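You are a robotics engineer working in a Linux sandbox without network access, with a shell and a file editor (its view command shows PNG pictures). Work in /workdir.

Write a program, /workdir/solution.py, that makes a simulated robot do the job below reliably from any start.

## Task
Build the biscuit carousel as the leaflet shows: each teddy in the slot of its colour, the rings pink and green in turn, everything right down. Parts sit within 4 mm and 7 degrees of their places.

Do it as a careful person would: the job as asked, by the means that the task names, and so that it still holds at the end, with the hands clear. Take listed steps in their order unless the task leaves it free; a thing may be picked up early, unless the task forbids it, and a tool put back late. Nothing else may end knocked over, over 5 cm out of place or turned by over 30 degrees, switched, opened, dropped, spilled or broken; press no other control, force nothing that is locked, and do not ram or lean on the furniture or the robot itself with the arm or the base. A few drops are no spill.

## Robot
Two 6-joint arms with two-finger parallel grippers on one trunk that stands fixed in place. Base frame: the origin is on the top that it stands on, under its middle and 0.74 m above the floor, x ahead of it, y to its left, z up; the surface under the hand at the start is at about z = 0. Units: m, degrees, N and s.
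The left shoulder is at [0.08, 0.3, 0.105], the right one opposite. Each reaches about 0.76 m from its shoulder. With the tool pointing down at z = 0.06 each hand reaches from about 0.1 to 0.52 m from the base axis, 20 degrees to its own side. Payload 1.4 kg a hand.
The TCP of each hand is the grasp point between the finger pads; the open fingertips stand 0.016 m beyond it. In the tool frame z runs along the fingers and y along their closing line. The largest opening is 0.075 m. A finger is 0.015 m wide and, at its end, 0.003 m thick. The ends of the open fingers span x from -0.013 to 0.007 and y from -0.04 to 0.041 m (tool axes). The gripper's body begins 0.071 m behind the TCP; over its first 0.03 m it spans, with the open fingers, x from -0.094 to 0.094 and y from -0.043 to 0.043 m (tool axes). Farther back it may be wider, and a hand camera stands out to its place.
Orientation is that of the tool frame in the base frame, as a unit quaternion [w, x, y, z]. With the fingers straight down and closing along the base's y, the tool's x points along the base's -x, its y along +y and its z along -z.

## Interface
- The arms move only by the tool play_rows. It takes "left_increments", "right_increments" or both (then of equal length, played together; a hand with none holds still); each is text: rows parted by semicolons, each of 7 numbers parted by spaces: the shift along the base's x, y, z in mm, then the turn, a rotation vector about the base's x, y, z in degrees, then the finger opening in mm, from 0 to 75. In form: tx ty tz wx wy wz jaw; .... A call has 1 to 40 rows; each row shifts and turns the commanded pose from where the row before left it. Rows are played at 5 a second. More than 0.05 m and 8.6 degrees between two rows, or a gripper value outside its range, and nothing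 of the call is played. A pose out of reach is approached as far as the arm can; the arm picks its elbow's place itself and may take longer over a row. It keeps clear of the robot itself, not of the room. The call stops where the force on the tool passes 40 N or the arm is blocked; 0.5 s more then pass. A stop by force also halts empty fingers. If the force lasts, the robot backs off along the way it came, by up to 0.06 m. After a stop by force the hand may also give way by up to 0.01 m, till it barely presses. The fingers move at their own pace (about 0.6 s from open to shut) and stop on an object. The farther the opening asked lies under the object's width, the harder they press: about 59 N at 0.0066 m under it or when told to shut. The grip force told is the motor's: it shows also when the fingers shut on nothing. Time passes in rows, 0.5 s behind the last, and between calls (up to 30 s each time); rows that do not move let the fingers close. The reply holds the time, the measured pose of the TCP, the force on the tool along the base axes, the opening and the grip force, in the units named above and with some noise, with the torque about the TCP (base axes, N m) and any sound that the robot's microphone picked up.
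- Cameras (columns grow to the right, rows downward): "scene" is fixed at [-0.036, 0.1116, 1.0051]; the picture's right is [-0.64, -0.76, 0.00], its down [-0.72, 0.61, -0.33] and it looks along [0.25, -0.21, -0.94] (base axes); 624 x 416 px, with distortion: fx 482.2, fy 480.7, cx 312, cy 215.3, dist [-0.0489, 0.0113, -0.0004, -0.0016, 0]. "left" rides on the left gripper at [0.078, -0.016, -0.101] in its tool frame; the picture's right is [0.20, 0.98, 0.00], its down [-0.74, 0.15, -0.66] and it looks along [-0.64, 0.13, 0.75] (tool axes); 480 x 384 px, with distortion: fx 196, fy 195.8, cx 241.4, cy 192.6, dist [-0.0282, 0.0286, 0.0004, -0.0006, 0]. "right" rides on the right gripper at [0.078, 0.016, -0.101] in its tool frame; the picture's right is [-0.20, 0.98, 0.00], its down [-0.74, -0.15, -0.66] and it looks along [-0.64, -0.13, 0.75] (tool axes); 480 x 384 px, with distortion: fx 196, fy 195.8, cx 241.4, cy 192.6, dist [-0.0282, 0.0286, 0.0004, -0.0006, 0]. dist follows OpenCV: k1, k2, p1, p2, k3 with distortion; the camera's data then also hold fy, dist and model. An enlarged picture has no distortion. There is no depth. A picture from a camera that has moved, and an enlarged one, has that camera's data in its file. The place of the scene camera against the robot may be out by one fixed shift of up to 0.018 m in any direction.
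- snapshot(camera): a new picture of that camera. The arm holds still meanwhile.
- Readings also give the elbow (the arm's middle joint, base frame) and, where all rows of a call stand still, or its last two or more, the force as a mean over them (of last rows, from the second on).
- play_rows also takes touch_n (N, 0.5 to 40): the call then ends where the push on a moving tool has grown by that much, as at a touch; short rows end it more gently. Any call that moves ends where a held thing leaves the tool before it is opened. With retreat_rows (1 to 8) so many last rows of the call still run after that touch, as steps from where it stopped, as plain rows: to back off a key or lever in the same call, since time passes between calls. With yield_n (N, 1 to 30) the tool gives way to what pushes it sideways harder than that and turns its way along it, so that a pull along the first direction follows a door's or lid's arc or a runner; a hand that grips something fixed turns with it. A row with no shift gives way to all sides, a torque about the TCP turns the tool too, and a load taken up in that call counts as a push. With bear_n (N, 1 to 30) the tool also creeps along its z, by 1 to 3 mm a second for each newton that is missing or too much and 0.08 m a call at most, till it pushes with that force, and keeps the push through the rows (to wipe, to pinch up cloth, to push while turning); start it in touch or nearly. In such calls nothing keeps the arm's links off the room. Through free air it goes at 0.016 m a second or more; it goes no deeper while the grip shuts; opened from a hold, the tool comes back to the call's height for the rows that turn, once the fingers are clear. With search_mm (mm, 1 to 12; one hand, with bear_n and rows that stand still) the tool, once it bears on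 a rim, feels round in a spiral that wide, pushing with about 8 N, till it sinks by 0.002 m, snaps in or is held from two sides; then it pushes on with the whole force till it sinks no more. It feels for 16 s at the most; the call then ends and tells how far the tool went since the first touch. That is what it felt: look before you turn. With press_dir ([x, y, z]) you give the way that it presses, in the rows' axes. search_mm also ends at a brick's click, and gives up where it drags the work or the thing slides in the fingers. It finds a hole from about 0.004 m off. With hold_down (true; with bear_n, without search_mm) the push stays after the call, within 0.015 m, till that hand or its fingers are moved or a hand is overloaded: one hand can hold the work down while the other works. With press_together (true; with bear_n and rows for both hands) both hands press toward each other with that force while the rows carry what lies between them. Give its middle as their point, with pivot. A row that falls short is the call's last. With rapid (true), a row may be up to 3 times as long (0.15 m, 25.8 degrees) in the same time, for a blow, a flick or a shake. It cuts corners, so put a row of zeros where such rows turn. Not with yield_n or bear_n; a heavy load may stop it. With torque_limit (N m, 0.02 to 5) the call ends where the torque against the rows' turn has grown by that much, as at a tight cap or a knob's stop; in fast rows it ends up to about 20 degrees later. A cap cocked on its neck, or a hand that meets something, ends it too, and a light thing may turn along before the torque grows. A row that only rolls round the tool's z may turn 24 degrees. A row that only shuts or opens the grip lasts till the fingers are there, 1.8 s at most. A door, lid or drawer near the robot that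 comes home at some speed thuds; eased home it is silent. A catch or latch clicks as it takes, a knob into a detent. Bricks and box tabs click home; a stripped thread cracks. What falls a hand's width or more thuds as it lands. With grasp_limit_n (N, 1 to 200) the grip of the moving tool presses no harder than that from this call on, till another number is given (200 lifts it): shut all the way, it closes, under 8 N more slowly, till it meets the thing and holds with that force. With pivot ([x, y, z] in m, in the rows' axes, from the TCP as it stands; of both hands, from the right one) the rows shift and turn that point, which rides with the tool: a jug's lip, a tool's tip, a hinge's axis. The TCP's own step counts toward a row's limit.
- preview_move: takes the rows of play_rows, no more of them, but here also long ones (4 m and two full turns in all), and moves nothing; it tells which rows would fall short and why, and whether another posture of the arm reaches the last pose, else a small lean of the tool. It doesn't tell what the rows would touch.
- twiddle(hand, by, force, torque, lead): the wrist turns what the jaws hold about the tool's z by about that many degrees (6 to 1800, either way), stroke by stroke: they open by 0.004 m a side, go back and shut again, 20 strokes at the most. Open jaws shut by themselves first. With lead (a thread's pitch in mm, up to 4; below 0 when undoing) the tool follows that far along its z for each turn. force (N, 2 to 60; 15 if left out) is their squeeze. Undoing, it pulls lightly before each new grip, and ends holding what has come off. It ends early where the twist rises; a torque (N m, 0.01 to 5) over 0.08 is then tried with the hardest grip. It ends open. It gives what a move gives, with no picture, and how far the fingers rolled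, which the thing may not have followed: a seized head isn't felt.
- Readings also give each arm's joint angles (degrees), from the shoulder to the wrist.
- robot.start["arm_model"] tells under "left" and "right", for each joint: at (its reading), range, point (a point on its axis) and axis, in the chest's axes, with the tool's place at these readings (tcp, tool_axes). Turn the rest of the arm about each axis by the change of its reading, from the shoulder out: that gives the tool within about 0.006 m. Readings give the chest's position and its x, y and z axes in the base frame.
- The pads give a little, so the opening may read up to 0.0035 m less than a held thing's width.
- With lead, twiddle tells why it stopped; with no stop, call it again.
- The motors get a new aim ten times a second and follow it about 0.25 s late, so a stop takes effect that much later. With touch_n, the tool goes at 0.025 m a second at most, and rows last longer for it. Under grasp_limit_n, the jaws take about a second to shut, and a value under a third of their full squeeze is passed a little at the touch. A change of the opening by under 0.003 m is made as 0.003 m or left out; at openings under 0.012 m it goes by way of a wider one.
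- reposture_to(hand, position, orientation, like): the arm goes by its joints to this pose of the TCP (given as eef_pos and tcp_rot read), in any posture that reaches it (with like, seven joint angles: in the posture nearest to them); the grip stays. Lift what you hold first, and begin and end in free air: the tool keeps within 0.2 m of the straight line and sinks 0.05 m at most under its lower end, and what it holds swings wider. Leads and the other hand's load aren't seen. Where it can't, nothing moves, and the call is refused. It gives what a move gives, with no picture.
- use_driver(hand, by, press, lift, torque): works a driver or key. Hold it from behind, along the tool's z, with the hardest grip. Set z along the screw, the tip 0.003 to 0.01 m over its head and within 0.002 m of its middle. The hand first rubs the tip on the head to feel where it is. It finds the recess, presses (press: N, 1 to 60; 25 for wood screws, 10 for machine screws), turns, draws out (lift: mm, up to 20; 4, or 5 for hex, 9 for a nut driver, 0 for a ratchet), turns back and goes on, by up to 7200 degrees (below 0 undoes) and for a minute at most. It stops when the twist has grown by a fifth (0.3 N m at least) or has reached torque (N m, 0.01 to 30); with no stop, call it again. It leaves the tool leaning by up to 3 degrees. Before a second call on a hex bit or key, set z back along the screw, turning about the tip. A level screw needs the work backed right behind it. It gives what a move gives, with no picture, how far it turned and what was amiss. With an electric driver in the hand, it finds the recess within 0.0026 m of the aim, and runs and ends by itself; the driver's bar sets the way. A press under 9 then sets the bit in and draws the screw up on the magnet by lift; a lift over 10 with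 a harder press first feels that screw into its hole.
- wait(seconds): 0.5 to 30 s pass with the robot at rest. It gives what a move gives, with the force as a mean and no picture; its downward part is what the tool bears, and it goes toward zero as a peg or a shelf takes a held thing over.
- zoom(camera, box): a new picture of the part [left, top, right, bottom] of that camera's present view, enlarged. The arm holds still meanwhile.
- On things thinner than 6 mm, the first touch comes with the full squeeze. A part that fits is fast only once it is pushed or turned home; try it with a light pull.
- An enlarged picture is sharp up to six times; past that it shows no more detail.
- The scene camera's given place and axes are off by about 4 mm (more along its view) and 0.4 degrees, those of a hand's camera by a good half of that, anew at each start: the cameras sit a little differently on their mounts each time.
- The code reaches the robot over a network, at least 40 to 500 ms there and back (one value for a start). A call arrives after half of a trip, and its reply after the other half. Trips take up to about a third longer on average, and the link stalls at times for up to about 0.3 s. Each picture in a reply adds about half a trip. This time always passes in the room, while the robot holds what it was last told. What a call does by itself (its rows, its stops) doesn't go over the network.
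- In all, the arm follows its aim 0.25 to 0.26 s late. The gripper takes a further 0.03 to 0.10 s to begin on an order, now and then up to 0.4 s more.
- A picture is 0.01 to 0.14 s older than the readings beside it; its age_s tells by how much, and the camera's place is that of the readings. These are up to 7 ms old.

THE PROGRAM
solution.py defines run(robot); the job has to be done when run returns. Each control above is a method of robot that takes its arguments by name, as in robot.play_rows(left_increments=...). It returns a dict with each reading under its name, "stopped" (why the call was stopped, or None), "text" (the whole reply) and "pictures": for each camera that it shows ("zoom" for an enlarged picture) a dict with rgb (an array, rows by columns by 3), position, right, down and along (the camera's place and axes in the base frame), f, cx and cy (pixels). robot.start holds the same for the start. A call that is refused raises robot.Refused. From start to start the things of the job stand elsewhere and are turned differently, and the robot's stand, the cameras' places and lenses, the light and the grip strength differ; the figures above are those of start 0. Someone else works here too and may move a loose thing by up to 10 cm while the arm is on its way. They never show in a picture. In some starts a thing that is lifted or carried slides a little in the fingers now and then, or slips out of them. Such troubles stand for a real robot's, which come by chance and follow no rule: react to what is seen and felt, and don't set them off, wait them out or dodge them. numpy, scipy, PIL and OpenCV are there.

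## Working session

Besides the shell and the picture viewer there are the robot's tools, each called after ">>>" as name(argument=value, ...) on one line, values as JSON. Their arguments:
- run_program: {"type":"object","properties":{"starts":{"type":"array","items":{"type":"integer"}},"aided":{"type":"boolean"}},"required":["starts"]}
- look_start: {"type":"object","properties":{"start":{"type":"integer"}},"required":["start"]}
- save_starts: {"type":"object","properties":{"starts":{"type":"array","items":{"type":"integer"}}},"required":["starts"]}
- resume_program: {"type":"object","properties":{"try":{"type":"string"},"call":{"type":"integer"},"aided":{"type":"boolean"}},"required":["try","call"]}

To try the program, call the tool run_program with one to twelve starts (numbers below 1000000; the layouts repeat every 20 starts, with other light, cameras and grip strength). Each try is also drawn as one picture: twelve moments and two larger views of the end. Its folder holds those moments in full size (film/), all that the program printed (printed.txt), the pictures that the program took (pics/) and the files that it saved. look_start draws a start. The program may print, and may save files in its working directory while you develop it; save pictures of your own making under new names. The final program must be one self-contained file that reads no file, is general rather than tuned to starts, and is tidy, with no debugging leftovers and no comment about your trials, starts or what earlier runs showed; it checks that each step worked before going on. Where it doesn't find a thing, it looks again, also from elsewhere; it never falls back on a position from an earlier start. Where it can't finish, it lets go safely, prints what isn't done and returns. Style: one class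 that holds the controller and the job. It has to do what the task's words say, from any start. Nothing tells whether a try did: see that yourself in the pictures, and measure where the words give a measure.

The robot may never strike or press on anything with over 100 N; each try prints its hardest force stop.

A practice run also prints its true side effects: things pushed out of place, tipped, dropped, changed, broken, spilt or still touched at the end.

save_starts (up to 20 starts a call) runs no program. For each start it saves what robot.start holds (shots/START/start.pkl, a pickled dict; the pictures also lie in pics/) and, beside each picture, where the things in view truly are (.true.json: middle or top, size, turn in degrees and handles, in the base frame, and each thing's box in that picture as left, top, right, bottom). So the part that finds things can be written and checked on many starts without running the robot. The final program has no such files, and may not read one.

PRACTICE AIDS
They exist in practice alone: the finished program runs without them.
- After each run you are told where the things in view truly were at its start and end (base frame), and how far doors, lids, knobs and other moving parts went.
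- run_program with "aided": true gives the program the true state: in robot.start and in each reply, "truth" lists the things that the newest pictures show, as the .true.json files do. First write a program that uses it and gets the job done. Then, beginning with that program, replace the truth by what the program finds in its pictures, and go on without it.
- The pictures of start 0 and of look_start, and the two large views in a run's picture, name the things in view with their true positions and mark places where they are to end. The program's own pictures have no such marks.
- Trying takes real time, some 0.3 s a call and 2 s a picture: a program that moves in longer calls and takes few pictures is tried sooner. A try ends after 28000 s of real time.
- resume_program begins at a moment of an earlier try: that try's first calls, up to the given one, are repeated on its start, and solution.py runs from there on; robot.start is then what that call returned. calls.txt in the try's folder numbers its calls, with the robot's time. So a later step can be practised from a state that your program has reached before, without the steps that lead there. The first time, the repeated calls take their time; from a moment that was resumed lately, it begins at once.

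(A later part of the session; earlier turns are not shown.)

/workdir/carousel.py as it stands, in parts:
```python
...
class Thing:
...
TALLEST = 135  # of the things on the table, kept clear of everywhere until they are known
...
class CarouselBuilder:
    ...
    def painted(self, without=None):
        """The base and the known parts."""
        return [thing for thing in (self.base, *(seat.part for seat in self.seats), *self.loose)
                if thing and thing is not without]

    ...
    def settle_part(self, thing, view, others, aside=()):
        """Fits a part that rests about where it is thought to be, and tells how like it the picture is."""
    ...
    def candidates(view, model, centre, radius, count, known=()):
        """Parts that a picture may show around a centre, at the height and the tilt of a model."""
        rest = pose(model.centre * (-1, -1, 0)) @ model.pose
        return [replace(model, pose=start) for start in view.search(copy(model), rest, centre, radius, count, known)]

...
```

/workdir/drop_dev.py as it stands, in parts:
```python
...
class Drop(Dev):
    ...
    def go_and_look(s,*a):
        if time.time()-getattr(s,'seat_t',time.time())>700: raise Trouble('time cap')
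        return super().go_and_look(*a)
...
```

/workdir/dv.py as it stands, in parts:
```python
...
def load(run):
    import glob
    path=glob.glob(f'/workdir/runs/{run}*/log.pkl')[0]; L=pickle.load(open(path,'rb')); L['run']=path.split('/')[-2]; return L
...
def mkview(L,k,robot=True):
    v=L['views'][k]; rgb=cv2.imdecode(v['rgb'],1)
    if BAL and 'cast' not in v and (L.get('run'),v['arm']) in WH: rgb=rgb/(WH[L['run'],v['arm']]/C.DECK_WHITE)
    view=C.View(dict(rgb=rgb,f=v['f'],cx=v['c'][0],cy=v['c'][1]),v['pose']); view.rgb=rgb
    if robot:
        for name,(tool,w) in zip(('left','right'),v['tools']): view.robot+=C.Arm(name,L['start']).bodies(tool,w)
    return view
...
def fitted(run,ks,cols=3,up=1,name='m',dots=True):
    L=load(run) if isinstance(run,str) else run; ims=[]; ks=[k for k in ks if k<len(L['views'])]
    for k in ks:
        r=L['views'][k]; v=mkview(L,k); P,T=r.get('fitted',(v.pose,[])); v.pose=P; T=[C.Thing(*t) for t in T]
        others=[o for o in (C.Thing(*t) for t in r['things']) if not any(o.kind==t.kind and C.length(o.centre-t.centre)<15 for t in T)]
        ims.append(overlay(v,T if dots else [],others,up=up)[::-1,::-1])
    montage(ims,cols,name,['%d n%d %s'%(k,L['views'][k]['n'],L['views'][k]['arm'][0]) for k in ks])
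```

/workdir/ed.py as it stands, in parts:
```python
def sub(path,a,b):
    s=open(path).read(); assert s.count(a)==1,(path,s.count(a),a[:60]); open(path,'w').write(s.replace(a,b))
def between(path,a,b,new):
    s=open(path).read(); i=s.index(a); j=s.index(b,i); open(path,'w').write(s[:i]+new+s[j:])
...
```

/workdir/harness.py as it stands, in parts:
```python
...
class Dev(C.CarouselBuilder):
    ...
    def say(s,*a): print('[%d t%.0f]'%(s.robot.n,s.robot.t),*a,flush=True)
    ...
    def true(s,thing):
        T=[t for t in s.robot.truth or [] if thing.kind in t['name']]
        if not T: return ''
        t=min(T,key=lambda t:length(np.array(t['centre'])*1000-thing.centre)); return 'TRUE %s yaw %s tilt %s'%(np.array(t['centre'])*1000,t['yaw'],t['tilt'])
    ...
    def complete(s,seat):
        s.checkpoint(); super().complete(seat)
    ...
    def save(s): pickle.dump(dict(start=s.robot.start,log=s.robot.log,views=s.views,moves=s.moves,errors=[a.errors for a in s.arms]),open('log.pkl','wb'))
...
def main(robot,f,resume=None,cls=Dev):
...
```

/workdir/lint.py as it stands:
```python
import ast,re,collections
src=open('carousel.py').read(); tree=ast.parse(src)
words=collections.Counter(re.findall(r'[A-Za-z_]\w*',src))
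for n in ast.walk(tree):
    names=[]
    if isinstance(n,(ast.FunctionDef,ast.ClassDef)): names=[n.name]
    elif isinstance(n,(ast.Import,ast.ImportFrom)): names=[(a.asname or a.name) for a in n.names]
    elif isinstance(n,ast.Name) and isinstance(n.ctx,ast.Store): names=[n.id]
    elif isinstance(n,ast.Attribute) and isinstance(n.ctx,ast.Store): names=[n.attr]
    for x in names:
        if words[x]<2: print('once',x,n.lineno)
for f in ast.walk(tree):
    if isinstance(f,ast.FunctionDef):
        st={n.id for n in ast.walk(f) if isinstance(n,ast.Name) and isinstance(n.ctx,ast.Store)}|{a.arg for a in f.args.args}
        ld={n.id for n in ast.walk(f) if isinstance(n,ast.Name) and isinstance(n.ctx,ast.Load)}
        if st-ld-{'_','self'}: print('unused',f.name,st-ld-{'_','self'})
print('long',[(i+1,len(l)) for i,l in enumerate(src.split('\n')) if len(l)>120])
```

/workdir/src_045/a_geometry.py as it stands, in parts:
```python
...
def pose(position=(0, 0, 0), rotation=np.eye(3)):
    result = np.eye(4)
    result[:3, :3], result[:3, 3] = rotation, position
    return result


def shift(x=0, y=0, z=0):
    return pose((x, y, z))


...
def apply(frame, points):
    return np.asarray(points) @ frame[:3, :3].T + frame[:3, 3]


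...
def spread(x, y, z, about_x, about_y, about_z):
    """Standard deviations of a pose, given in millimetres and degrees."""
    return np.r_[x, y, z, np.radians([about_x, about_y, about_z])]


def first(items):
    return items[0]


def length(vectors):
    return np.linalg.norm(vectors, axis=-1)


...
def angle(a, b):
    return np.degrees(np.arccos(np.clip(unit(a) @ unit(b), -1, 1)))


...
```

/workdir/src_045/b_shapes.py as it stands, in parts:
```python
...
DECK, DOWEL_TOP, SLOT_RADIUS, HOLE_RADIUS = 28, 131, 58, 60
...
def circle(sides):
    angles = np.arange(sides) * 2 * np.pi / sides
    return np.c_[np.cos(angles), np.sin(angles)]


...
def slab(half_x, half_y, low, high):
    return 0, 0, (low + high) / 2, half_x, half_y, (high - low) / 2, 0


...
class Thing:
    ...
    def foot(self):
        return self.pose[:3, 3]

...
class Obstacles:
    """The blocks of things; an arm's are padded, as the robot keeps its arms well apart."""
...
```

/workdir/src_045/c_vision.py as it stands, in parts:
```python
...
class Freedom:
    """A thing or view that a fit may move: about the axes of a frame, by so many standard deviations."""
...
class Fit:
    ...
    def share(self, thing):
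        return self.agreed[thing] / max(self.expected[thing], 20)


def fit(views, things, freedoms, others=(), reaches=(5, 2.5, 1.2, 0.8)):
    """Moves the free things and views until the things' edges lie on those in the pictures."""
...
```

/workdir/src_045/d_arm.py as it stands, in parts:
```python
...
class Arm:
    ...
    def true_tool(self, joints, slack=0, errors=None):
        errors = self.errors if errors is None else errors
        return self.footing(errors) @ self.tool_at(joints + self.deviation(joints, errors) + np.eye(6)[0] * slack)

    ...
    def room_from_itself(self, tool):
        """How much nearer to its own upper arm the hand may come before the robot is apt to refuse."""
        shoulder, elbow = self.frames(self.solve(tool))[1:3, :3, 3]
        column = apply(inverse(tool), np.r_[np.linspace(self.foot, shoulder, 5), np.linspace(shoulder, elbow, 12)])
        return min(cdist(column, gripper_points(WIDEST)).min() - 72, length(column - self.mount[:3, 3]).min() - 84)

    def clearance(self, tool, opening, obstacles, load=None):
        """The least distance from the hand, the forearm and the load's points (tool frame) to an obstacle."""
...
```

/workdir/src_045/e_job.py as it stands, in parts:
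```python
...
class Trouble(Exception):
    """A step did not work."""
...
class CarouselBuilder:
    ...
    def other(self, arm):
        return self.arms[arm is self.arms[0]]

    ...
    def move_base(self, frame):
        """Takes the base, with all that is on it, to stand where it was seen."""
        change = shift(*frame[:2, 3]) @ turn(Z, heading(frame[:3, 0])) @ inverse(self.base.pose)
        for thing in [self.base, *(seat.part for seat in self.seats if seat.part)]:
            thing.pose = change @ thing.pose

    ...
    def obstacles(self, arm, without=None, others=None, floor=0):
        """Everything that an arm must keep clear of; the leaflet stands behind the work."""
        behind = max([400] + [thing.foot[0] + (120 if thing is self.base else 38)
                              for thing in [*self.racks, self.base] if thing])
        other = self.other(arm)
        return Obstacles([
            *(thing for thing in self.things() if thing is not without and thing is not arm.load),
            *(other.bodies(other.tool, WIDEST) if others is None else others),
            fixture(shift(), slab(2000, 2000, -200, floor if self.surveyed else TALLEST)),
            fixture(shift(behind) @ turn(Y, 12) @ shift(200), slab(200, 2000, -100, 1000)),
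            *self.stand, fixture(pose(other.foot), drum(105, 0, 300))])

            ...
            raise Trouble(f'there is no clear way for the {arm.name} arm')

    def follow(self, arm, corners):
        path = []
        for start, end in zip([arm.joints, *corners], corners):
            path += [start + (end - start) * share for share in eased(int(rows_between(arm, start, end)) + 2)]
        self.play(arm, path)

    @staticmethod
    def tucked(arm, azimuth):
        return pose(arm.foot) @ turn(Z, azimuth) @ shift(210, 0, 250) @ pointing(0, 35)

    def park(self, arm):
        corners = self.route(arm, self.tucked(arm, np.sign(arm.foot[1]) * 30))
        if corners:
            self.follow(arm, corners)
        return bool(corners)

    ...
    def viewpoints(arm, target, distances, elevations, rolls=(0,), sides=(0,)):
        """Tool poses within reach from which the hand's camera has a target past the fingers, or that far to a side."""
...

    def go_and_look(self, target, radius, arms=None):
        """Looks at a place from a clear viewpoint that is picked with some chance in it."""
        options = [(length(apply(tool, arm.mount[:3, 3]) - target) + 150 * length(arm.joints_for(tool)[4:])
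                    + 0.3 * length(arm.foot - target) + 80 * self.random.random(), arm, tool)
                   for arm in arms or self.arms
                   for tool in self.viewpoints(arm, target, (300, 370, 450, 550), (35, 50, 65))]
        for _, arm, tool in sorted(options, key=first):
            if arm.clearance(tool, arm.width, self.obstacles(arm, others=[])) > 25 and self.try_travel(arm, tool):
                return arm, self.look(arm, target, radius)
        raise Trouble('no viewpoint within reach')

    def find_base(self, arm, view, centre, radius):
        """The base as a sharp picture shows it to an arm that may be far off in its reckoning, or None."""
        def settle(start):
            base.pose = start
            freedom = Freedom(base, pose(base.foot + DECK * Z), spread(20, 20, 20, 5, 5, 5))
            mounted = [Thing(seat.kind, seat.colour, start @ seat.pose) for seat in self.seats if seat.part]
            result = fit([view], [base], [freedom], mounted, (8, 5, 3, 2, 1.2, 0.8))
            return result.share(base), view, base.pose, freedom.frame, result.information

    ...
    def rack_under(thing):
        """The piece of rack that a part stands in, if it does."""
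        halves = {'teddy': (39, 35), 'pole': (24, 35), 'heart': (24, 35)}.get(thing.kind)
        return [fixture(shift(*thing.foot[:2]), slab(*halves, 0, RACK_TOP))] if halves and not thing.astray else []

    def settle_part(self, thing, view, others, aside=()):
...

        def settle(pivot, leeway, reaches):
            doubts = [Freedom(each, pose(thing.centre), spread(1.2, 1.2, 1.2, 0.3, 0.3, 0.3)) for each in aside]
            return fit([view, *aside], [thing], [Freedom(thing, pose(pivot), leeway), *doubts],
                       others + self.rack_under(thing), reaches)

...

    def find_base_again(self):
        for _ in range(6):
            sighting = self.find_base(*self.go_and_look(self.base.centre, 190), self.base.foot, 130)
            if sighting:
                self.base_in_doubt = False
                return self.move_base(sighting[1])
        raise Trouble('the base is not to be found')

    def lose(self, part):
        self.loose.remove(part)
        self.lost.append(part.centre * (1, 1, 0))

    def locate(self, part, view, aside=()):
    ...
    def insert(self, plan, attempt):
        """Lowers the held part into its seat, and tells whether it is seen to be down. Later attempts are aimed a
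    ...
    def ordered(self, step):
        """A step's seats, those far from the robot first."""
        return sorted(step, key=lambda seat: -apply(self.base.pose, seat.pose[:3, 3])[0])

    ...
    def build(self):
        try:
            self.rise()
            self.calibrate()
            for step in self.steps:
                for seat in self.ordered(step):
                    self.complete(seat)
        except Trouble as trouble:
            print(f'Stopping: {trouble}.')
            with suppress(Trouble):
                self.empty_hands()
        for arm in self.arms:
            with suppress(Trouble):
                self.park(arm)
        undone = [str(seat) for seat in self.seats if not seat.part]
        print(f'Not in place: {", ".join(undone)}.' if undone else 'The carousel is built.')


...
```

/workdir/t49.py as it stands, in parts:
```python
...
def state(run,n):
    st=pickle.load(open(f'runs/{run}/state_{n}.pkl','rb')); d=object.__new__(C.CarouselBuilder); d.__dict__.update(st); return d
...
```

```bash
cd /workdir; cat > t62.py <<'E'
from t49 import *
np.set_printoptions(precision=1,suppress=True,linewidth=200)
d=state('045_start62',99); L=pickle.load(open('runs/045_start62/log.pkl','rb'))
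arm=d.arms[1]
for m in L['moves']:
    if 99<=m['n']<=110 and m['arm']=='right':
        print('move',m['n'],len(m['path']),'q0',np.degrees(m['q0']),'end',np.degrees(m['path'][-1]),'got',np.degrees(m['q']))
        if m['n'] in(102,):
            for q in m['path']:
                t=arm.true_tool(q); print('  ',np.degrees(q),t[:3,3],'cam',apply(t,arm.mount[:3,3]),'base %.0f'%arm.clearance(t,54,Obstacles([d.base])),'self %.0f'%arm.room_from_itself(t))
e=L['log'][101]; print(e['r']['text'][:1500])
E
python3 t62.py | cut -c1-200 | head -70; grep -n "class Obstacles" -A32 src/b_shapes.py src/a_geometry.py src/c_vision.py | cut -d- -f3- | head -50
```

```text
move 102 27 q0 [-47.3  23.7  56.8  70.3  -1.4  -1.6] end [ 25.6 -13.3 135.2  21.7 -31.1 -33.3] got [ 25.2 -13.6 134.9  20.5 -30.4 -35.2]
   [-47.1  23.6  57.   70.2  -1.5  -1.8] [ 357.7 -617.6  208.9] cam [ 286.4 -523.8  259.7] base 278 self 127
   [-46.4  23.2  57.8  69.7  -1.8  -2.1] [ 361.8 -612.8  208.1] cam [ 288.5 -520.5  258.7] base 274 self 128
   [-45.1  22.6  59.1  68.9  -2.3  -2.6] [ 368.4 -604.9  206.7] cam [ 291.9 -515.1  257. ] base 268 self 131
   [-43.5  21.8  60.9  67.7  -2.9  -3.3] [ 377.2 -593.6  204.7] cam [ 296.3 -507.5  254.6] base 260 self 134
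   [-41.3  20.7  63.2  66.3  -3.8  -4.2] [ 387.6 -579.   202.1] cam [ 301.5 -497.7  251.4] base 249 self 137
   [-38.8  19.4  66.   64.6  -4.8  -5.3] [ 399.1 -561.   198.9] cam [ 307.1 -485.9  247.4] base 236 self 141
   [-35.9  17.9  69.1  62.7  -6.   -6.6] [ 410.9 -539.5  194.9] cam [ 312.7 -472.1  242.5] base 220 self 145
   [-32.6  16.3  72.6  60.5  -7.4  -8. ] [ 422.3 -514.8  190.3] cam [ 318.  -456.4  236.8] base 203 self 149
   [-29.1  14.5  76.4  58.2  -8.8  -9.6] [ 432.5 -487.2  185. ] cam [ 322.4 -439.3  230.1] base 185 self 153
   [-25.3  12.5  80.5  55.6 -10.3 -11.2] [ 440.8 -457.   178.9] cam [ 325.7 -420.8  222.5] base 165 self 156
   [-21.3  10.5  84.7  53.  -12.  -12.9] [ 446.5 -424.8  172.2] cam [ 327.6 -401.6  214.1] base 144 self 158
   [-17.2   8.4  89.2  50.2 -13.7 -14.7] [ 449.3 -391.3  164.9] cam [ 327.8 -381.8  204.9] base 121 self 159
   [-13.    6.3  93.7  47.4 -15.4 -16.5] [ 448.8 -357.4  157.1] cam [ 326.4 -362.1  195. ] base 95 self 158
   [ -8.7   4.1  98.3  44.6 -17.1 -18.4] [ 444.9 -323.8  148.9] cam [ 323.2 -342.9  184.6] base 70 self 156
   [ -4.5   2.  102.8  41.8 -18.8 -20.2] [ 437.8 -291.3  140.3] cam [ 318.5 -324.5  173.9] base 51 self 153
   [ -0.4  -0.1 107.2  39.  -20.5 -22. ] [ 427.8 -260.7  131.7] cam [ 312.4 -307.3  162.9] base 41 self 149
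   [  3.6  -2.1 111.5  36.4 -22.1 -23.7] [ 415.4 -232.5  123.1] cam [ 305.3 -291.6  152. ] base 38 self 143
   [  7.4  -4.  115.6  33.8 -23.7 -25.4] [ 401.3 -207.2  114.7] cam [ 297.5 -277.5  141.3] base 35 self 137
   [ 10.9  -5.8 119.4  31.5 -25.1 -26.9] [ 386.2 -185.   106.6] cam [ 289.3 -265.3  131.1] base 33 self 130
   [ 14.2  -7.5 122.9  29.3 -26.5 -28.3] [ 370.9 -166.1   99.1] cam [ 281.1 -254.8  121.6] base 33 self 122
   [ 17.1  -8.9 126.   27.4 -27.7 -29.6] [ 356.1 -150.4   92.2] cam [ 273.3 -246.2  112.9] base 35 self 116
   [ 19.6 -10.2 128.8  25.7 -28.7 -30.7] [ 342.4 -137.8   86.2] cam [ 266.2 -239.1  105.2] base 43 self 111
   [ 21.8 -11.3 131.   24.3 -29.6 -31.6] [ 330.5 -128.    81.1] cam [ 260.  -233.6   98.7] base 52 self 107
   [ 23.4 -12.2 132.8  23.2 -30.2 -32.3] [ 320.7 -120.7   77.1] cam [ 254.9 -229.6   93.6] base 50 self 104
   [ 24.7 -12.8 134.2  22.3 -30.7 -32.8] [ 313.5 -115.7   74.1] cam [ 251.2 -226.7   89.8] base 48 self 101
   [ 25.4 -13.1 134.9  21.9 -31.  -33.2] [ 309.  -112.8   72.3] cam [ 249.  -225.1   87.5] base 47 self 100
   [ 25.6 -13.3 135.2  21.7 -31.1 -33.3] [ 307.5 -111.9   71.7] cam [ 248.2 -224.6   86.8] base 46 self 100
move 105 4 q0 [ 25.3 -13.7 135.   20.4 -30.2 -34.9] end [ 24.9 -15.  131.2  25.5 -30.3 -34.9] got [ 25.  -15.2 131.8  26.  -31.1 -35.1]
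move 107 27 q0 [ 25.  -15.3 131.6  26.2 -31.1 -35. ] end [-29.8 -27.9  98.8  73.8  -0.3   0.8] got [-34.1 -30.2  99.7  74.9  -4.1  -0.7]
move 110 26 q0 [-34.4 -30.3  99.6  74.9  -4.2  -0.7] end [ 30.5 -17.9 139.7  15.1 -18.5 -16.4] got [ 31.1 -18.3 140.9  15.2 -20.1 -14.4]
time_s: 282.8
left_eef_pos: [0.3659, -0.0503, 0.2652]
left_tcp_rot: [0.357, 0.629, 0.608, -0.328]
left_force: [-2.0, 1.0, -0.9]
left_moment: [-0.01, -0.02, 0.03]
left_gripper_width: 0.0749
left_grasp_force: 0.0
left_joint angles: [37.8, 15.0, 0.0, 69.6, 49.9, 49.0, -36.4]
left_elbow: [0.1298, 0.246, 0.36]
right_eef_pos: [0.3164, -0.1106, 0.0824]
right_tcp_rot: [0.336, -0.533, 0.745, 0.219]
right_force: [3.3, -1.5, 0.9]
right_moment: [0.04, -0.07, 0.14]
right_gripper_width: 0.0538
right_grasp_force: 0.0
right_joint angles: [25.2, -13.6, 0.0, 134.8, 20.6, 59.7, -35.2]
right_elbow: [0.022, -0.318, 0.3622]
right joints allow a turn about the tool's z of: [160.0, -80.0]
chest position: [-0.0001, -0.0, 0.105]
chest axes: [[1.0, 0.0, 0.0], [0.0, 1.0, 0.0], [0.0, 0.0, 1.0]]
src/b_shapes.py:274:class Obstacles:
    """The blocks of things; an arm's are padded, as the robot keeps its arms well apart."""

    def __init__(self, things):
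        frames = np.array([thing.pose @ pose(block[:3]) for thing in things for block in thing.shape.blocks])
        blocks = np.concatenate([thing.shape.blocks for thing in things])
        self.axes, self.centres = frames[:, :3, :3].astype(np.float32), frames[:, None, :3, 3].astype(np.float32)
        self.halves, self.corners = blocks[:, None, 3:6].astype(np.float32), blocks[:, 6:].astype(np.float32)
        self.padding = np.float32([[25 * (thing.kind == 'arm')] for thing in things for _ in thing.shape.blocks])
        self.spikes = (frames[:, :3, 3] + frames[:, :3, 2] * blocks[:, 5:6])[blocks[:, 4] < 9]

    def distances(self, points):
        """From each point to the nearest block; below zero inside one."""
        beyond = abs((points.astype(np.float32) - self.centres) @ self.axes) - self.halves
        across = outside(beyond[..., 0] + self.corners, beyond[..., 1] + self.corners) - self.corners
        return (outside(across, beyond[..., 2]) - self.padding).min(0)


def outside(a, b):
    return np.sqrt(np.maximum(a, 0) ** 2 + np.maximum(b, 0) ** 2) + np.minimum(np.maximum(a, b), 0)
```

```bash
cd /workdir; ls runs/045_start62/film shots | head -50; python3 - <<'E'
import json,glob
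for s in (2,):
    for f in sorted(glob.glob(f'shots/{s}/pics/*.true.json')):
        j=json.load(open(f)); T=j if isinstance(j,list) else j.get('things',j)
        print(f,[(t['name'][:6],t['centre']) for t in T if 'ring b' in t['name'] or 'base' in t['name']])
import pickle
L=pickle.load(open('runs/045_start62/log.pkl','rb'))
print([(t['name'][:6],t['centre']) for t in L['start']['truth'] if 'ring b' in t['name'] or 'base' in t['name']])
seen=set()
for v in L['views']:
    for t in v['truth'] or []:
        if 'ring b' in t['name'] or 'base' in t['name']:
            k=(t['name'][:6],tuple(t['centre']))
            if k not in seen: seen.add(k); print(v['n'],k)
E
grep -n "'ring'" src/b_shapes.py src/c_vision.py | head
```

```text
runs/045_start62/film:
00_0s.png
01_19s.png
02_57s.png
03_80s.png
04_109s.png
05_139s.png
06_181s.png
07_215s.png
08_265s.png
09_317s.png
10_396s.png
11_461s.png

shots:
0
1
10
11
12
13
14
15
16
17
18
19
2
3
4
5
6
7
8
9
shots/2/pics/000_left.true.json [('carous', [0.352, -0.26, 0.065]), ('ring b', [0.342, 0.089, 0.016]), ('ring b', [0.332, -0.003, 0.016]), ('ring b', [0.311, -0.104, 0.016])]
shots/2/pics/000_right.true.json [('carous', [0.352, -0.26, 0.065]), ('ring b', [0.342, 0.089, 0.016]), ('ring b', [0.332, -0.003, 0.016]), ('ring b', [0.311, -0.104, 0.016])]
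shots/2/pics/000_scene.true.json [('carous', [0.352, -0.26, 0.065]), ('ring b', [0.342, 0.089, 0.016]), ('ring b', [0.332, -0.003, 0.016]), ('ring b', [0.311, -0.104, 0.016])]
[('carous', [0.352, -0.26, 0.065]), ('ring b', [0.342, 0.089, 0.016]), ('ring b', [0.332, -0.003, 0.016]), ('ring b', [0.311, -0.104, 0.016])]
6 ('carous', (0.352, -0.26, 0.065))
6 ('ring b', (0.342, 0.089, 0.016))
6 ('ring b', (0.332, -0.003, 0.016))
6 ('ring b', (0.311, -0.104, 0.016))
111 ('carous', (0.233, -0.227, 0.065))
111 ('ring b', (0.342, 0.09, 0.016))
124 ('ring b', (0.346, -0.262, 0.15))
129 ('ring b', (0.273, -0.278, 0.229))
131 ('ring b', (0.275, -0.279, 0.232))
133 ('ring b', (0.284, -0.296, 0.232))
135 ('ring b', (0.284, -0.297, 0.235))
137 ('ring b', (0.282, -0.297, 0.23))
139 ('ring b', (0.275, -0.278, 0.23))
143 ('ring b', (0.275, -0.279, 0.229))
145 ('ring b', (0.233, -0.28, 0.206))
147 ('ring b', (0.275, -0.277, 0.23))
149 ('ring b', (0.277, -0.277, 0.233))
151 ('ring b', (0.234, -0.28, 0.208))
153 ('ring b', (0.275, -0.278, 0.233))
157 ('ring b', (0.284, -0.296, 0.234))
159 ('ring b', (0.277, -0.278, 0.233))
165 ('ring b', (0.235, -0.279, 0.208))
167 ('ring b', (0.283, -0.297, 0.232))
171 ('ring b', (0.236, -0.278, 0.209))
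173 ('ring b', (0.284, -0.294, 0.233))
175 ('ring b', (0.279, -0.277, 0.233))
177 ('ring b', (0.276, -0.278, 0.234))
181 ('ring b', (0.278, -0.278, 0.233))
185 ('ring b', (0.277, -0.277, 0.234))
187 ('ring b', (0.235, -0.277, 0.208))
189 ('ring b', (0.278, -0.278, 0.231))
191 ('ring b', (0.277, -0.277, 0.235))
193 ('ring b', (0.235, -0.279, 0.211))
195 ('ring b', (0.278, -0.278, 0.234))
199 ('ring b', (0.284, -0.296, 0.233))
201 ('ring b', (0.279, -0.279, 0.233))
203 ('ring b', (0.235, -0.278, 0.21))
205 ('ring b', (0.237, -0.279, 0.208))
207 ('ring b', (0.278, -0.277, 0.233))
209 ('ring b', (0.237, -0.278, 0.21))
src/b_shapes.py:218:    'ring': Kind(ring_shape, 4, (3, 12, 0.01), 0, 0, (Grip(41, 9.5, 9),)),
```

```bash
cd /workdir; python3 - <<'E'
from PIL import Image
a=Image.open('runs/045_start62/film/00_0s.png'); b=Image.open('shots/2/pics/000_scene.png'); c=Image.open('runs/045_start62/film/09_317s.png')
print(a.size,b.size)
W=Image.new('RGB',(1500,500))
for k,i in enumerate((b,a,c)):
    w,h=i.size; W.paste(i.crop((int(w*.22),int(h*.3),int(w*.22+h*.6),int(h*.9))).resize((500,500),Image.LANCZOS),(500*k,0))
W.save('v/m.png')
E
sed -n 195,232p src/b_shapes.py
```

```text
(640, 400) (624, 416)
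class Kind:
    make_shape: object
    rest_height: float  # of its foot, where it is laid out
    leeway: tuple  # how far it may be off that height, off the vertical and off a guess at its turn
    symmetry: int  # degrees after which it looks the same, 0 if round
    period: int  # degrees after which it fits its seat again, 0 if it always does
    grips: tuple = ()
    falls: tuple = (0,)  # tilts at which it may come to rest if it is dropped
    wobble: tuple = (3, 3)  # by which the cameras may find it shifted and turned in the fingers
    likeness: tuple = (0.58, 0.38)  # that a picture must have with it: to be found, and to be known again
    roughness: float = 0.2  # by which its outline departs from the mesh
    reach: float = np.inf  # from its outline, beyond which an edge in a picture can't be told to be its own

    @property
    def turns(self):
        return [turn(Z, yaw) for yaw in range(0, 360, self.period or 15)]


KINDS = {
    'base': Kind(base_shape, 0, (3, 0.2, 10), 360, 360),
    'roof': Kind(roof_shape, 4, (3, 1, 10), 90, 90, (Grip(42.5, 24, 11, tuple(range(0, 90, 15)), floor=12),)),
    'teddy': Kind(teddy_shape, 10, (3, 1.5, 10), 180, 180, (Grip(10, 40, 15), Grip(36, 54, 12, (90,), 6)), (90, 0),
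                  likeness=(0.58, 0.3)),
    'ring': Kind(ring_shape, 4, (3, 12, 0.01), 0, 0, (Grip(41, 9.5, 9),)),
    'pole': Kind(pole_shape, 8, (0.1, 0.8, 90), 180, 0, (Grip(9, 92, 15), Grip(9, 76, 15)), (90, 0)),
    'heart': Kind(heart_shape, 8, (3, 1.5, 10), 180, 180,
                  (Grip(8.5, STICK + 15, 15), Grip(32, STICK + 20, 9, (90,), 6)), (90,)),
    'meringue': Kind(meringue_shape, 4, (1.5, 0.5, 0.01), 0, 0, (Grip(22.7, 9, 2.6),), (0, 110),
                     wobble=(1, 1.5), likeness=(0.8, 0.65), roughness=0.45, reach=2.5),
}


@lru_cache(None)
def shape_of(kind, colour):
    return KINDS[kind].make_shape(colour)


@dataclass(eq=False)
```

View /workdir/v/m.png

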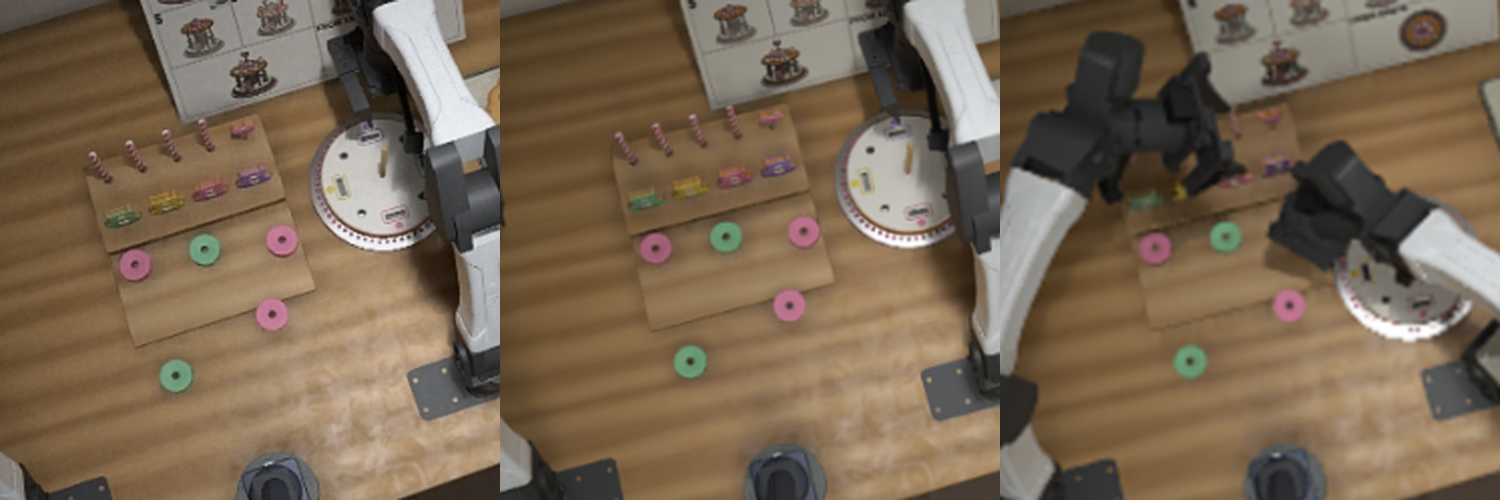

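```bash
cd /workdir; sed -n 1,60p dv.py | cut -c1-200
```

```text
"""dev drawing helpers for carousel views"""
import numpy as np, cv2, pickle
import carousel as C
from mont import montage
np.set_printoptions(precision=2,suppress=True,linewidth=170)
def picpose(p):
    R=np.c_[p['right'],p['down'],p['along']]; u,_,v=np.linalg.svd(R); return C.pose(np.array(p['position'])*1000,u@v)
def overlay(view,things,others=(),up=1,crop=None,gamma=0.7,match=True):
    im=(255*(np.clip(view.colours,0,255)/255.)**gamma).astype(np.uint8)
    im=cv2.resize(im,None,fx=up,fy=up,interpolation=cv2.INTER_CUBIC)
    for t in things:
        P,n,pa=view.edges(t,[*things,*others,*view.robot])
        if not len(P): continue
        uv=view.project(C.apply(t.pose,P)); sc=view.scale(t.centre); off,found=view.match(uv,n,pa,max(2,0.8*sc)); noise=np.hypot(0.4,0.2*sc)
        for u,o,f in zip(uv,off,found):
            col=(0,255,255) if (f and abs(o)<2.5*noise) or not match else (255,0,0)
            q=(u+0.5)*up-0.5; cv2.circle(im,(int(q[0]*16),int(q[1]*16)),14,col,-1,cv2.LINE_AA,4)
    if crop is not None:
        c=((view.project(crop[0])+0.5)*up).astype(int); r=crop[1]
        im=cv2.copyMakeBorder(im,r,r,r,r,cv2.BORDER_CONSTANT); c=np.clip(c,0,view.size*up).astype(int); im=im[c[1]:c[1]+2*r,c[0]:c[0]+2*r]
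    return im
def show(T): v=C.to_twist(T); return np.r_[v[:3],np.degrees(v[3:])].round(1)
def load(run):
    import glob
    path=glob.glob(f'/workdir/runs/{run}*/log.pkl')[0]; L=pickle.load(open(path,'rb')); L['run']=path.split('/')[-2]; return L
WH=pickle.load(open('/workdir/whites.pkl','rb')); BAL=True
def mkview(L,k,robot=True):
    v=L['views'][k]; rgb=cv2.imdecode(v['rgb'],1)
    if BAL and 'cast' not in v and (L.get('run'),v['arm']) in WH: rgb=rgb/(WH[L['run'],v['arm']]/C.DECK_WHITE)
    view=C.View(dict(rgb=rgb,f=v['f'],cx=v['c'][0],cy=v['c'][1]),v['pose']); view.rgb=rgb
    if robot:
        for name,(tool,w) in zip(('left','right'),v['tools']): view.robot+=C.Arm(name,L['start']).bodies(tool,w)
    return view
def raw(L,ks,cols=4,scale=1,name='m'):
    ks=[k for k in ks if k<len(L['views'])]
    montage([cv2.imdecode(L['views'][k]['rgb'],1) for k in ks],cols,name,['%d n%d %s %s'%(k,L['views'][k]['n'],L['views'][k]['arm'][0],L['views'][k]['tag']) for k in ks],scale)
def fitted(run,ks,cols=3,up=1,name='m',dots=True):
    L=load(run) if isinstance(run,str) else run; ims=[]; ks=[k for k in ks if k<len(L['views'])]
    for k in ks:
        r=L['views'][k]; v=mkview(L,k); P,T=r.get('fitted',(v.pose,[])); v.pose=P; T=[C.Thing(*t) for t in T]
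        others=[o for o in (C.Thing(*t) for t in r['things']) if not any(o.kind==t.kind and C.length(o.centre-t.centre)<15 for t in T)]
        ims.append(overlay(v,T if dots else [],others,up=up)[::-1,::-1])
    montage(ims,cols,name,['%d n%d %s'%(k,L['views'][k]['n'],L['views'][k]['arm'][0]) for k in ks])
```

```bash
cd /workdir; python3 - <<'E'
from dv import *
L=load('045_start62'); fitted(L,[19,35,42,43,44,45,46,47],cols=4)
from PIL import Image
i=Image.open('v/m.png'); print(i.size); i.thumbnail((1500,900)); i.save('v/m.png')
E
```

```text
(1920, 768)
```

View /workdir/v/m.png

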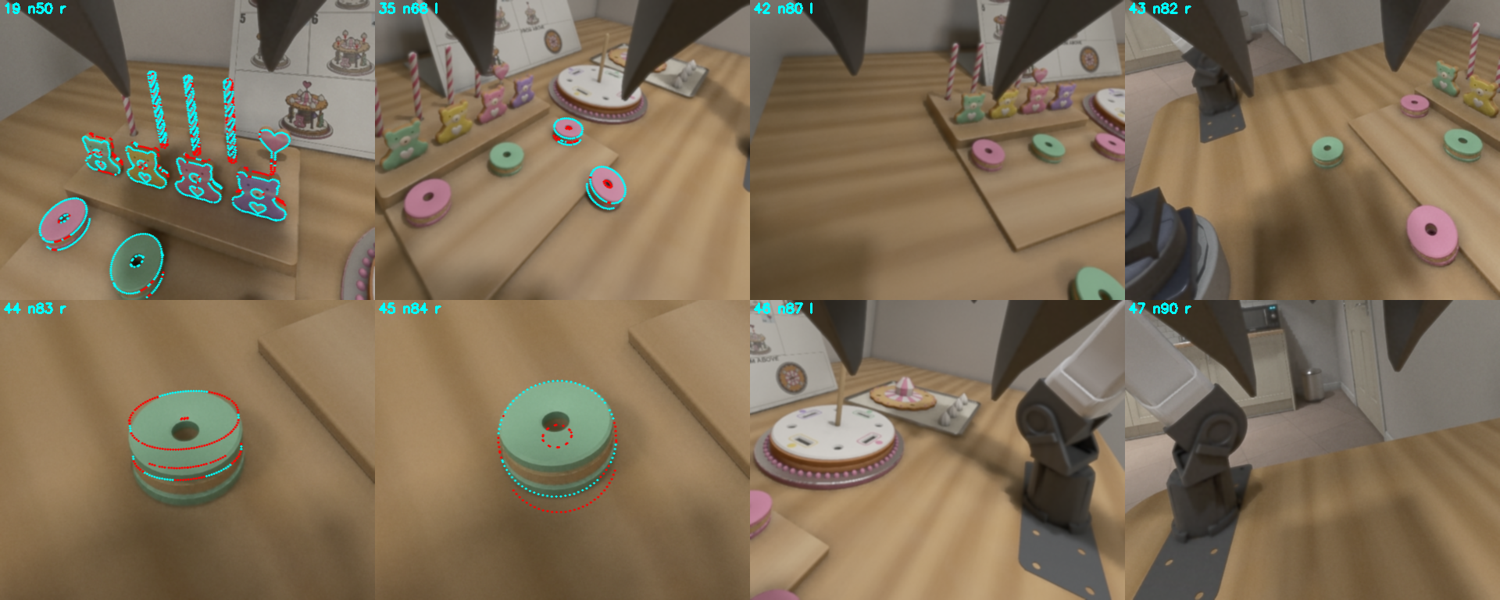

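```bash
cd /workdir; cat > e1.py <<'E'
from ed import *
between(J,"        def settle(pivot, leeway, reaches):","    @staticmethod\n    def candidates",'''        def settle(start, pivot, leeway, reaches):
            thing.pose = start
            doubts = [Freedom(each, pose(thing.centre), spread(1.2, 1.2, 1.2, 0.3, 0.3, 0.3)) for each in aside]
            result = fit([view, *aside], [thing], [Freedom(thing, pose(apply(start, pivot)), leeway), *doubts],
                         others + self.rack_under(thing), reaches)
            support = np.mean([each.support(thing, others) for each in (view, *aside)])
            return (result.share(thing) + support) / 2, thing.pose

        rise, lean, yaw = kind.leeway
        if thing.astray:
            leeway = spread(10, 10, 5, 8, 8, max(yaw, 8))
            return settle(thing.pose, thing.shape.centre, leeway, (8, 5, 2.5, 1.2, 0.8))[0]
        resting, reaches = shift(z=kind.rest_height - thing.foot[2]) @ thing.pose, (5, 2.5, 1.2, 0.8)
        best = settle(resting, 0 * Z, spread(10, 10, rise, lean, lean, yaw), reaches)
        if thing.kind == 'ring':  # it leans only where it lies on the edge of the board
            level = spread(5, 5, 3, 0.3, 0.3, 0.01)
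            if angle(thing.pose[:3, 2], Z) < 7:
                return settle(pose(thing.foot), 0 * Z, level, (2, 1))[0]
            flat = settle(pose(apply(resting, thing.shape.centre) - thing.shape.centre), 0 * Z, level, (8, *reaches))
            best = max(best, flat, key=lambda item: item[0] + 0.05 * (item is flat))
        likeness, thing.pose = best
        return likeness

''')
between(J,"    def find_base_again(self):","    def lose(self, part):",'''    def find_base_again(self):
        """Looks for the base at its last place and around it, by turns with either hand, an empty one first."""
        arms = sorted(self.arms, key=lambda arm: (bool(arm.load), length(arm.foot - self.base.foot)))
        for k, offset in enumerate([(0, 0), (0, 0), *-90 * circle(3), *-90 * circle(3)]):
            centre = self.base.foot + (*offset, DECK)
            with suppress(Trouble):
                if sighting := self.find_base(*self.go_and_look(centre, 260, [arms[k % 2]], 370), centre, 200):
                    self.base_in_doubt = False
                    return self.move_base(sighting[1])
        raise Trouble('the base is not to be found')

''')
sub(J,"def go_and_look(self, target, radius, arms=None):","def go_and_look(self, target, radius, arms=None, nearest=300):")
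sub(J,"""        options = [(length(apply(tool, arm.mount[:3, 3]) - target) + 150""","""        distances = [distance for distance in (300, 370, 450, 550) if distance >= nearest]
        options = [(length(apply(tool, arm.mount[:3, 3]) - target) + 150""")
sub(J,"""                   for arm in arms or self.arms
                   for tool in self.viewpoints(arm, target, (300, 370, 450, 550), (35, 50, 65))]""","""                   for arm in arms or self.arms for tool in self.viewpoints(arm, target, distances, (35, 50, 65))]""")
sub(J,"""        other = self.other(arm)
        return Obstacles([""","""        other, floor = self.other(arm), floor if self.surveyed and not self.base_in_doubt else TALLEST
        return Obstacles([""")
sub(J,"slab(2000, 2000, -200, floor if self.surveyed else TALLEST)","slab(2000, 2000, -200, floor)")
sub(J,"""            print(f'Stopping: {trouble}.')
""","""            print(f'Stopping: {trouble}.')
            self.base_in_doubt = False
""")
E
cat ed.py; PYTHONPATH=. python3 e1.py; ./build.sh; python3 lint.py; sed -n '/^class Thing/,/^class Obstacles/p' src/b_shapes.py; grep -n "def search" -A40 src/c_vision.py | cut -d- -f2-
```

```text
def sub(path,a,b):
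    s=open(path).read(); assert s.count(a)==1,(path,s.count(a),a[:60]); open(path,'w').write(s.replace(a,b))
def between(path,a,b,new):
    s=open(path).read(); i=s.index(a); j=s.index(b,i); open(path,'w').write(s[:i]+new+s[j:])
A,B,V,D,J=['src/'+n+'.py' for n in('a_geometry','b_shapes','c_vision','d_arm','e_job')]
once run 1876
once __post_init__ 344
long []
class Thing:
    kind: str
    colour: str
    pose: np.ndarray
    shape: Shape = None
    astray: bool = False  # it has fallen or was let go on the carousel, so it may lie anyhow

    def __post_init__(self):
        self.shape = self.shape or shape_of(self.kind, self.colour)

    def __str__(self):
        return f'{self.colour} {self.kind}'

    @property
    def centre(self):
        return apply(self.pose, self.shape.centre)

    @property
    def foot(self):
        return self.pose[:3, 3]

    @property
    def lying(self):
        return self.pose[2, 2] < 0.5

    @property
    def heights(self):
        return apply(self.pose, self.shape.triangles)[..., 2]

    @property
    def on_top(self):
        """Its pose, raised where that would put it into the table."""
        return shift(z=max(0, -self.heights.min())) @ self.pose


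def fixture(frame, block):
    """A plain block that stands in the way."""
    centre, half = np.array(block[:3]), np.array(block[3:6])
    return Thing('fixture', 'plain', frame, Shape([box(*zip(centre - half, centre + half))], [block]))


class Obstacles:
141:    def search(self, thing, rest, centre, radius, count, known=()):
        """The likeliest poses of a thing that lies like `rest` on a free spot within a radius of a centre."""
        pitch = np.clip(2.5 / self.scale(centre), 1.5, 4)
        steps = np.arange(-radius, radius, pitch)
        cells = np.stack(np.meshgrid(centre[0] + steps, centre[1] + steps, [0.0]), -1).reshape(-1, 3)
        cells = cells[self.shows(self.project(cells + apply(rest, thing.shape.centre)))]
        if not len(cells):
            return []
        paint, lying = PAINTS.index(thing.colour), rest[2, 2] < 0.99
        inset, enough = (0.2, 0.1) if lying else (0.6, 0.3)
        core = thing.shape.triangles[thing.shape.paints == paint].mean(1)
        core = apply(rest, core[np.linspace(0, len(core) - 1, 13).astype(int)]) * (inset, inset, 1)
        pixels = self.project(core[:, None] + cells)
        shades, whites = (sample(self.soft_layers[each], pixels) for each in (paint, PAINTS.index('white')))
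        cells = cells[(whites.min(0) > 0.5) & (shades.std(0) < 0.25) if paint == PALE else shades.mean(0) > enough]
        cells = cells[self.first_hits(self.project(cells + apply(rest, thing.shape.centre)), known)[0] < 0]
        period = 360 if lying else max(KINDS[thing.kind].symmetry, 1)
        stride = 6 if lying and thing.shape.radius > 50 else 12 if lying or thing.shape.radius > 70 else 30
        hopes = []
        for tile in np.unique(cells // 50, axis=0):
            group = cells[(cells // 50 == tile).all(1)]
            for yaw in range(0, period, 360 if thing.kind == 'base' else stride):
                thing.pose = pose(group.mean(0)) @ turn(Z, yaw) @ rest
                scores = self.contrasts(thing, group - group.mean(0))
                hopes += [(scores[k], yaw, group[k]) for k in np.argsort(-scores)[:40] if scores[k] > 0.13]
        hopes.sort(key=lambda hope: -hope[0])
        around = np.stack(np.meshgrid(*[np.arange(-2, 3) * pitch] * 2, [0.0]), -1).reshape(-1, 3)
        poses = []
        while hopes and len(poses) < count:
            _, _, cell = hopes[0]
            hopes = [hope for hope in hopes if length(hope[2] - cell) > 12]
            tries = []
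            for yaw in range(0, period, stride // 2):
                thing.pose = pose(cell) @ turn(Z, yaw) @ rest
                scores = self.contrasts(thing, around)
                tries.append((scores.max(), pose(around[scores.argmax()]) @ thing.pose))
            poses.append(max(tries, key=first)[1])
        return poses


def sample(image, pixels):
```

```bash
cd /workdir; export OMP_NUM_THREADS=1 OPENBLAS_NUM_THREADS=1; cat > t62b.py <<'E'
from dv import *
from t49 import state
from carousel import *
L=load('045_start62'); d=state('045_start62',99)
v=mkview(L,43); r=L['views'][43]
model=Thing('ring','green',shift(z=4))
for th in d.candidates(v,model,r['centre']*(1,1,0),200,7,d.painted()):
    p0=th.centre; l=d.settle_part(th,v,d.painted()); print(p0.round(),'->',th.centre.round(1),'tilt %.1f like %.2f'%(angle(th.pose[:3,2],Z),l),end=' | ')
    if l>0.48:
        l=d.settle_part(th,mkview(L,44),d.painted()); print(th.centre.round(1),'tilt %.1f like %.2f'%(angle(th.pose[:3,2],Z),l),end='')
    print()
E
python3 t62b.py
```

```text
[184.  78.  12.] -> [187.2  85.5   4.4] tilt 0.2 like 0.82 | [185.4  81.1   8.3] tilt 0.4 like 0.97
[188.  89.  12.] -> [188.9  88.9  12.8] tilt 0.0 like 0.28 | 
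[180.  68.  12.] -> [186.5  83.4   6.6] tilt 0.3 like 0.82 | [185.5  81.4   8. ] tilt 0.4 like 0.98
```

```bash
cd /workdir; cat > solution.py <<'E'
import sys; sys.path.insert(0,'/workdir')
from harness import *
def go(d):
    try:
        for step in d.steps:
            for seat in d.ordered(step): d.complete(seat)
    except Trouble as t: d.say('FAILED',t)
def run(robot): main(robot,go,resume=('045_start62',99))
E
```

```text
(no output)
```

>>> resume_program(try="045_start62", call=99, aided=true)

```text
start 62: the program ran to its end; ended at 1313 s after 563 calls; force stops 0; side effects: none; picture: runs/046_start62/film.png
truly, at the start (base frame, m): carousel base middle [0.352, -0.26, 0.065], turned -92.0 degrees; carousel teddy middle [0.401, -0.034, 0.042], turned -91.0 degrees; striped sugar pole middle [0.468, 0.091, 0.067], turned -91.0 degrees; meringue middle [0.243, -0.431, 0.017], turned -89.0 degrees; carousel teddy middle [0.403, 0.086, 0.042], turned -91.0 degrees; striped sugar pole middle [0.467, 0.043, 0.067], turned -91.0 degrees; meringue middle [0.244, -0.481, 0.017], turned -89.0 degrees; carousel teddy middle [0.401, -0.094, 0.042], turned -91.0 degrees; striped sugar pole middle [0.467, -0.005, 0.067], turned -91.0 degrees; meringue middle [0.245, -0.531, 0.017], turned -89.0 degrees; carousel teddy middle [0.402, 0.026, 0.042], turned -91.0 degrees; striped sugar pole middle [0.466, -0.053, 0.067], turned -91.0 degrees; meringue middle [0.246, -0.581, 0.017], turned -89.0 degrees; ring biscuit middle [0.342, 0.089, 0.016], turned -10.0 degrees; ring biscuit middle [0.332, -0.003, 0.016], turned -91.0 degrees; ring biscuit middle [0.311, -0.104, 0.016], turned -86.0 degrees
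truly, at the end (base frame, m): carousel base middle [0.195, -0.216, 0.065], turned -107.0 degrees; carousel teddy middle [0.14, -0.199, 0.047], turned -107.0 degrees; striped sugar pole middle [0.468, 0.093, 0.067], turned -91.0 degrees; carousel teddy middle [0.179, -0.272, 0.047], turned -18.0 degrees; striped sugar pole middle [0.166, -0.164, 0.067], turned -114.0 degrees; meringue middle [0.244, -0.481, 0.017], turned -89.0 degrees; carousel teddy middle [0.25, -0.233, 0.047], turned -108.0 degrees; striped sugar pole middle [0.226, -0.268, 0.067], turned -76.0 degrees; meringue middle [0.245, -0.531, 0.017], turned -89.0 degrees; carousel teddy middle [0.212, -0.161, 0.047], turned 164.0 degrees; striped sugar pole middle [0.249, -0.185, 0.067], turned -94.0 degrees; meringue middle [0.246, -0.581, 0.017], turned -89.0 degrees; ring biscuit middle [0.195, -0.216, 0.1], turned 2.0 degrees; ring biscuit middle [0.195, -0.215, 0.084], turned 22.0 degrees; carousel roof middle [0.371, -0.503, 0.029], turned -89.0 degrees; heart topper middle [0.464, -0.101, 0.039], turned -91.0 degrees
placed 12 retries 15 real 1528
```

```bash
cd /workdir; ls runs | tail -3; grep -n "Trying\|Stopping\|Error\|Not in\|SOUND\|MOVEBASE\|PLAN\|FAILED\|STOPPED\|SHORT" runs/046_start62/dev.txt | cut -c1-170 | head -80
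```

```text
045_start73
045_start74
046_start62
2:[99 t0] PLAN pink ring right cost 14 tilt 45 width 41 short 8 posts 3
8:Trying again: the base is not where it was.
10:[118 t312] MOVEBASE [-158.8   37.5    0.4   -0.    -0.   -14.9] TRUE [ 195. -216.   65.] yaw -107.0 tilt 0
11:[118 t312] PLAN pink ring right cost 24 tilt 45 width 41 short 8 posts 3
29:[138 t342] PLAN green ring right cost 13 tilt 35 width 41 short 0 posts 3
51:[170 t391] PLAN pink ring right cost 11 tilt 24 width 41 short 0 posts 3
75:[208 t448] PLAN green ring right cost 10 tilt 24 width 41 short 0 posts 3
96:[240 t499] PLAN pink ring right cost 13 tilt 24 width 41 short 0 posts 3
117:[269 t540] PLAN purple teddy right cost 13 tilt 24 width 10 short 0 posts 3
140:[301 t578] PLAN yellow teddy right cost 14 tilt 35 width 10 short 0 posts 3
160:[328 t615] PLAN green teddy left cost 14 tilt 58 width 10 short 0 posts 0
177:Trying again: no arm can bring a green teddy to its seat.
182:Trying again: no arm can bring a green teddy to its seat.
186:Trying again: no arm can bring a green teddy to its seat.
190:Trying again: no arm can bring a green teddy to its seat.
193:Trying again: no arm can bring a green teddy to its seat.
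198:Trying again: no arm can bring a green teddy to its seat.
216:[445 t897] PLAN green teddy right cost 65 tilt 0 width 36 short 0 posts 3
239:[481 t979] PLAN pink teddy right cost 58 tilt 12 width 36 short 0 posts 3
262:[514 t1033] PLAN red pole right cost 7 tilt 35 width 9 short 0 posts 3
283:[544 t1076] PLAN red pole right cost 9 tilt 35 width 9 short 0 posts 3
306:[577 t1140] PLAN red pole left cost 8 tilt 45 width 9 short 0 posts 0
307:[577 t1140] PLAN red pole right cost 9 tilt 35 width 9 short 0 posts 3
331:Trying again: no arm can bring a red pole to its seat.
334:Trying again: no arm can bring a red pole to its seat.
337:Trying again: no arm can bring a red pole to its seat.
340:Trying again: no arm can bring a red pole to its seat.
343:Trying again: no arm can bring a red pole to its seat.
346:Trying again: no arm can bring a red pole to its seat.
349:Trying again: no arm can bring a red pole to its seat.
352:Trying again: no arm can bring a red pole to its seat.
354:[662 t1313] FAILED the red pole could not be placed
```

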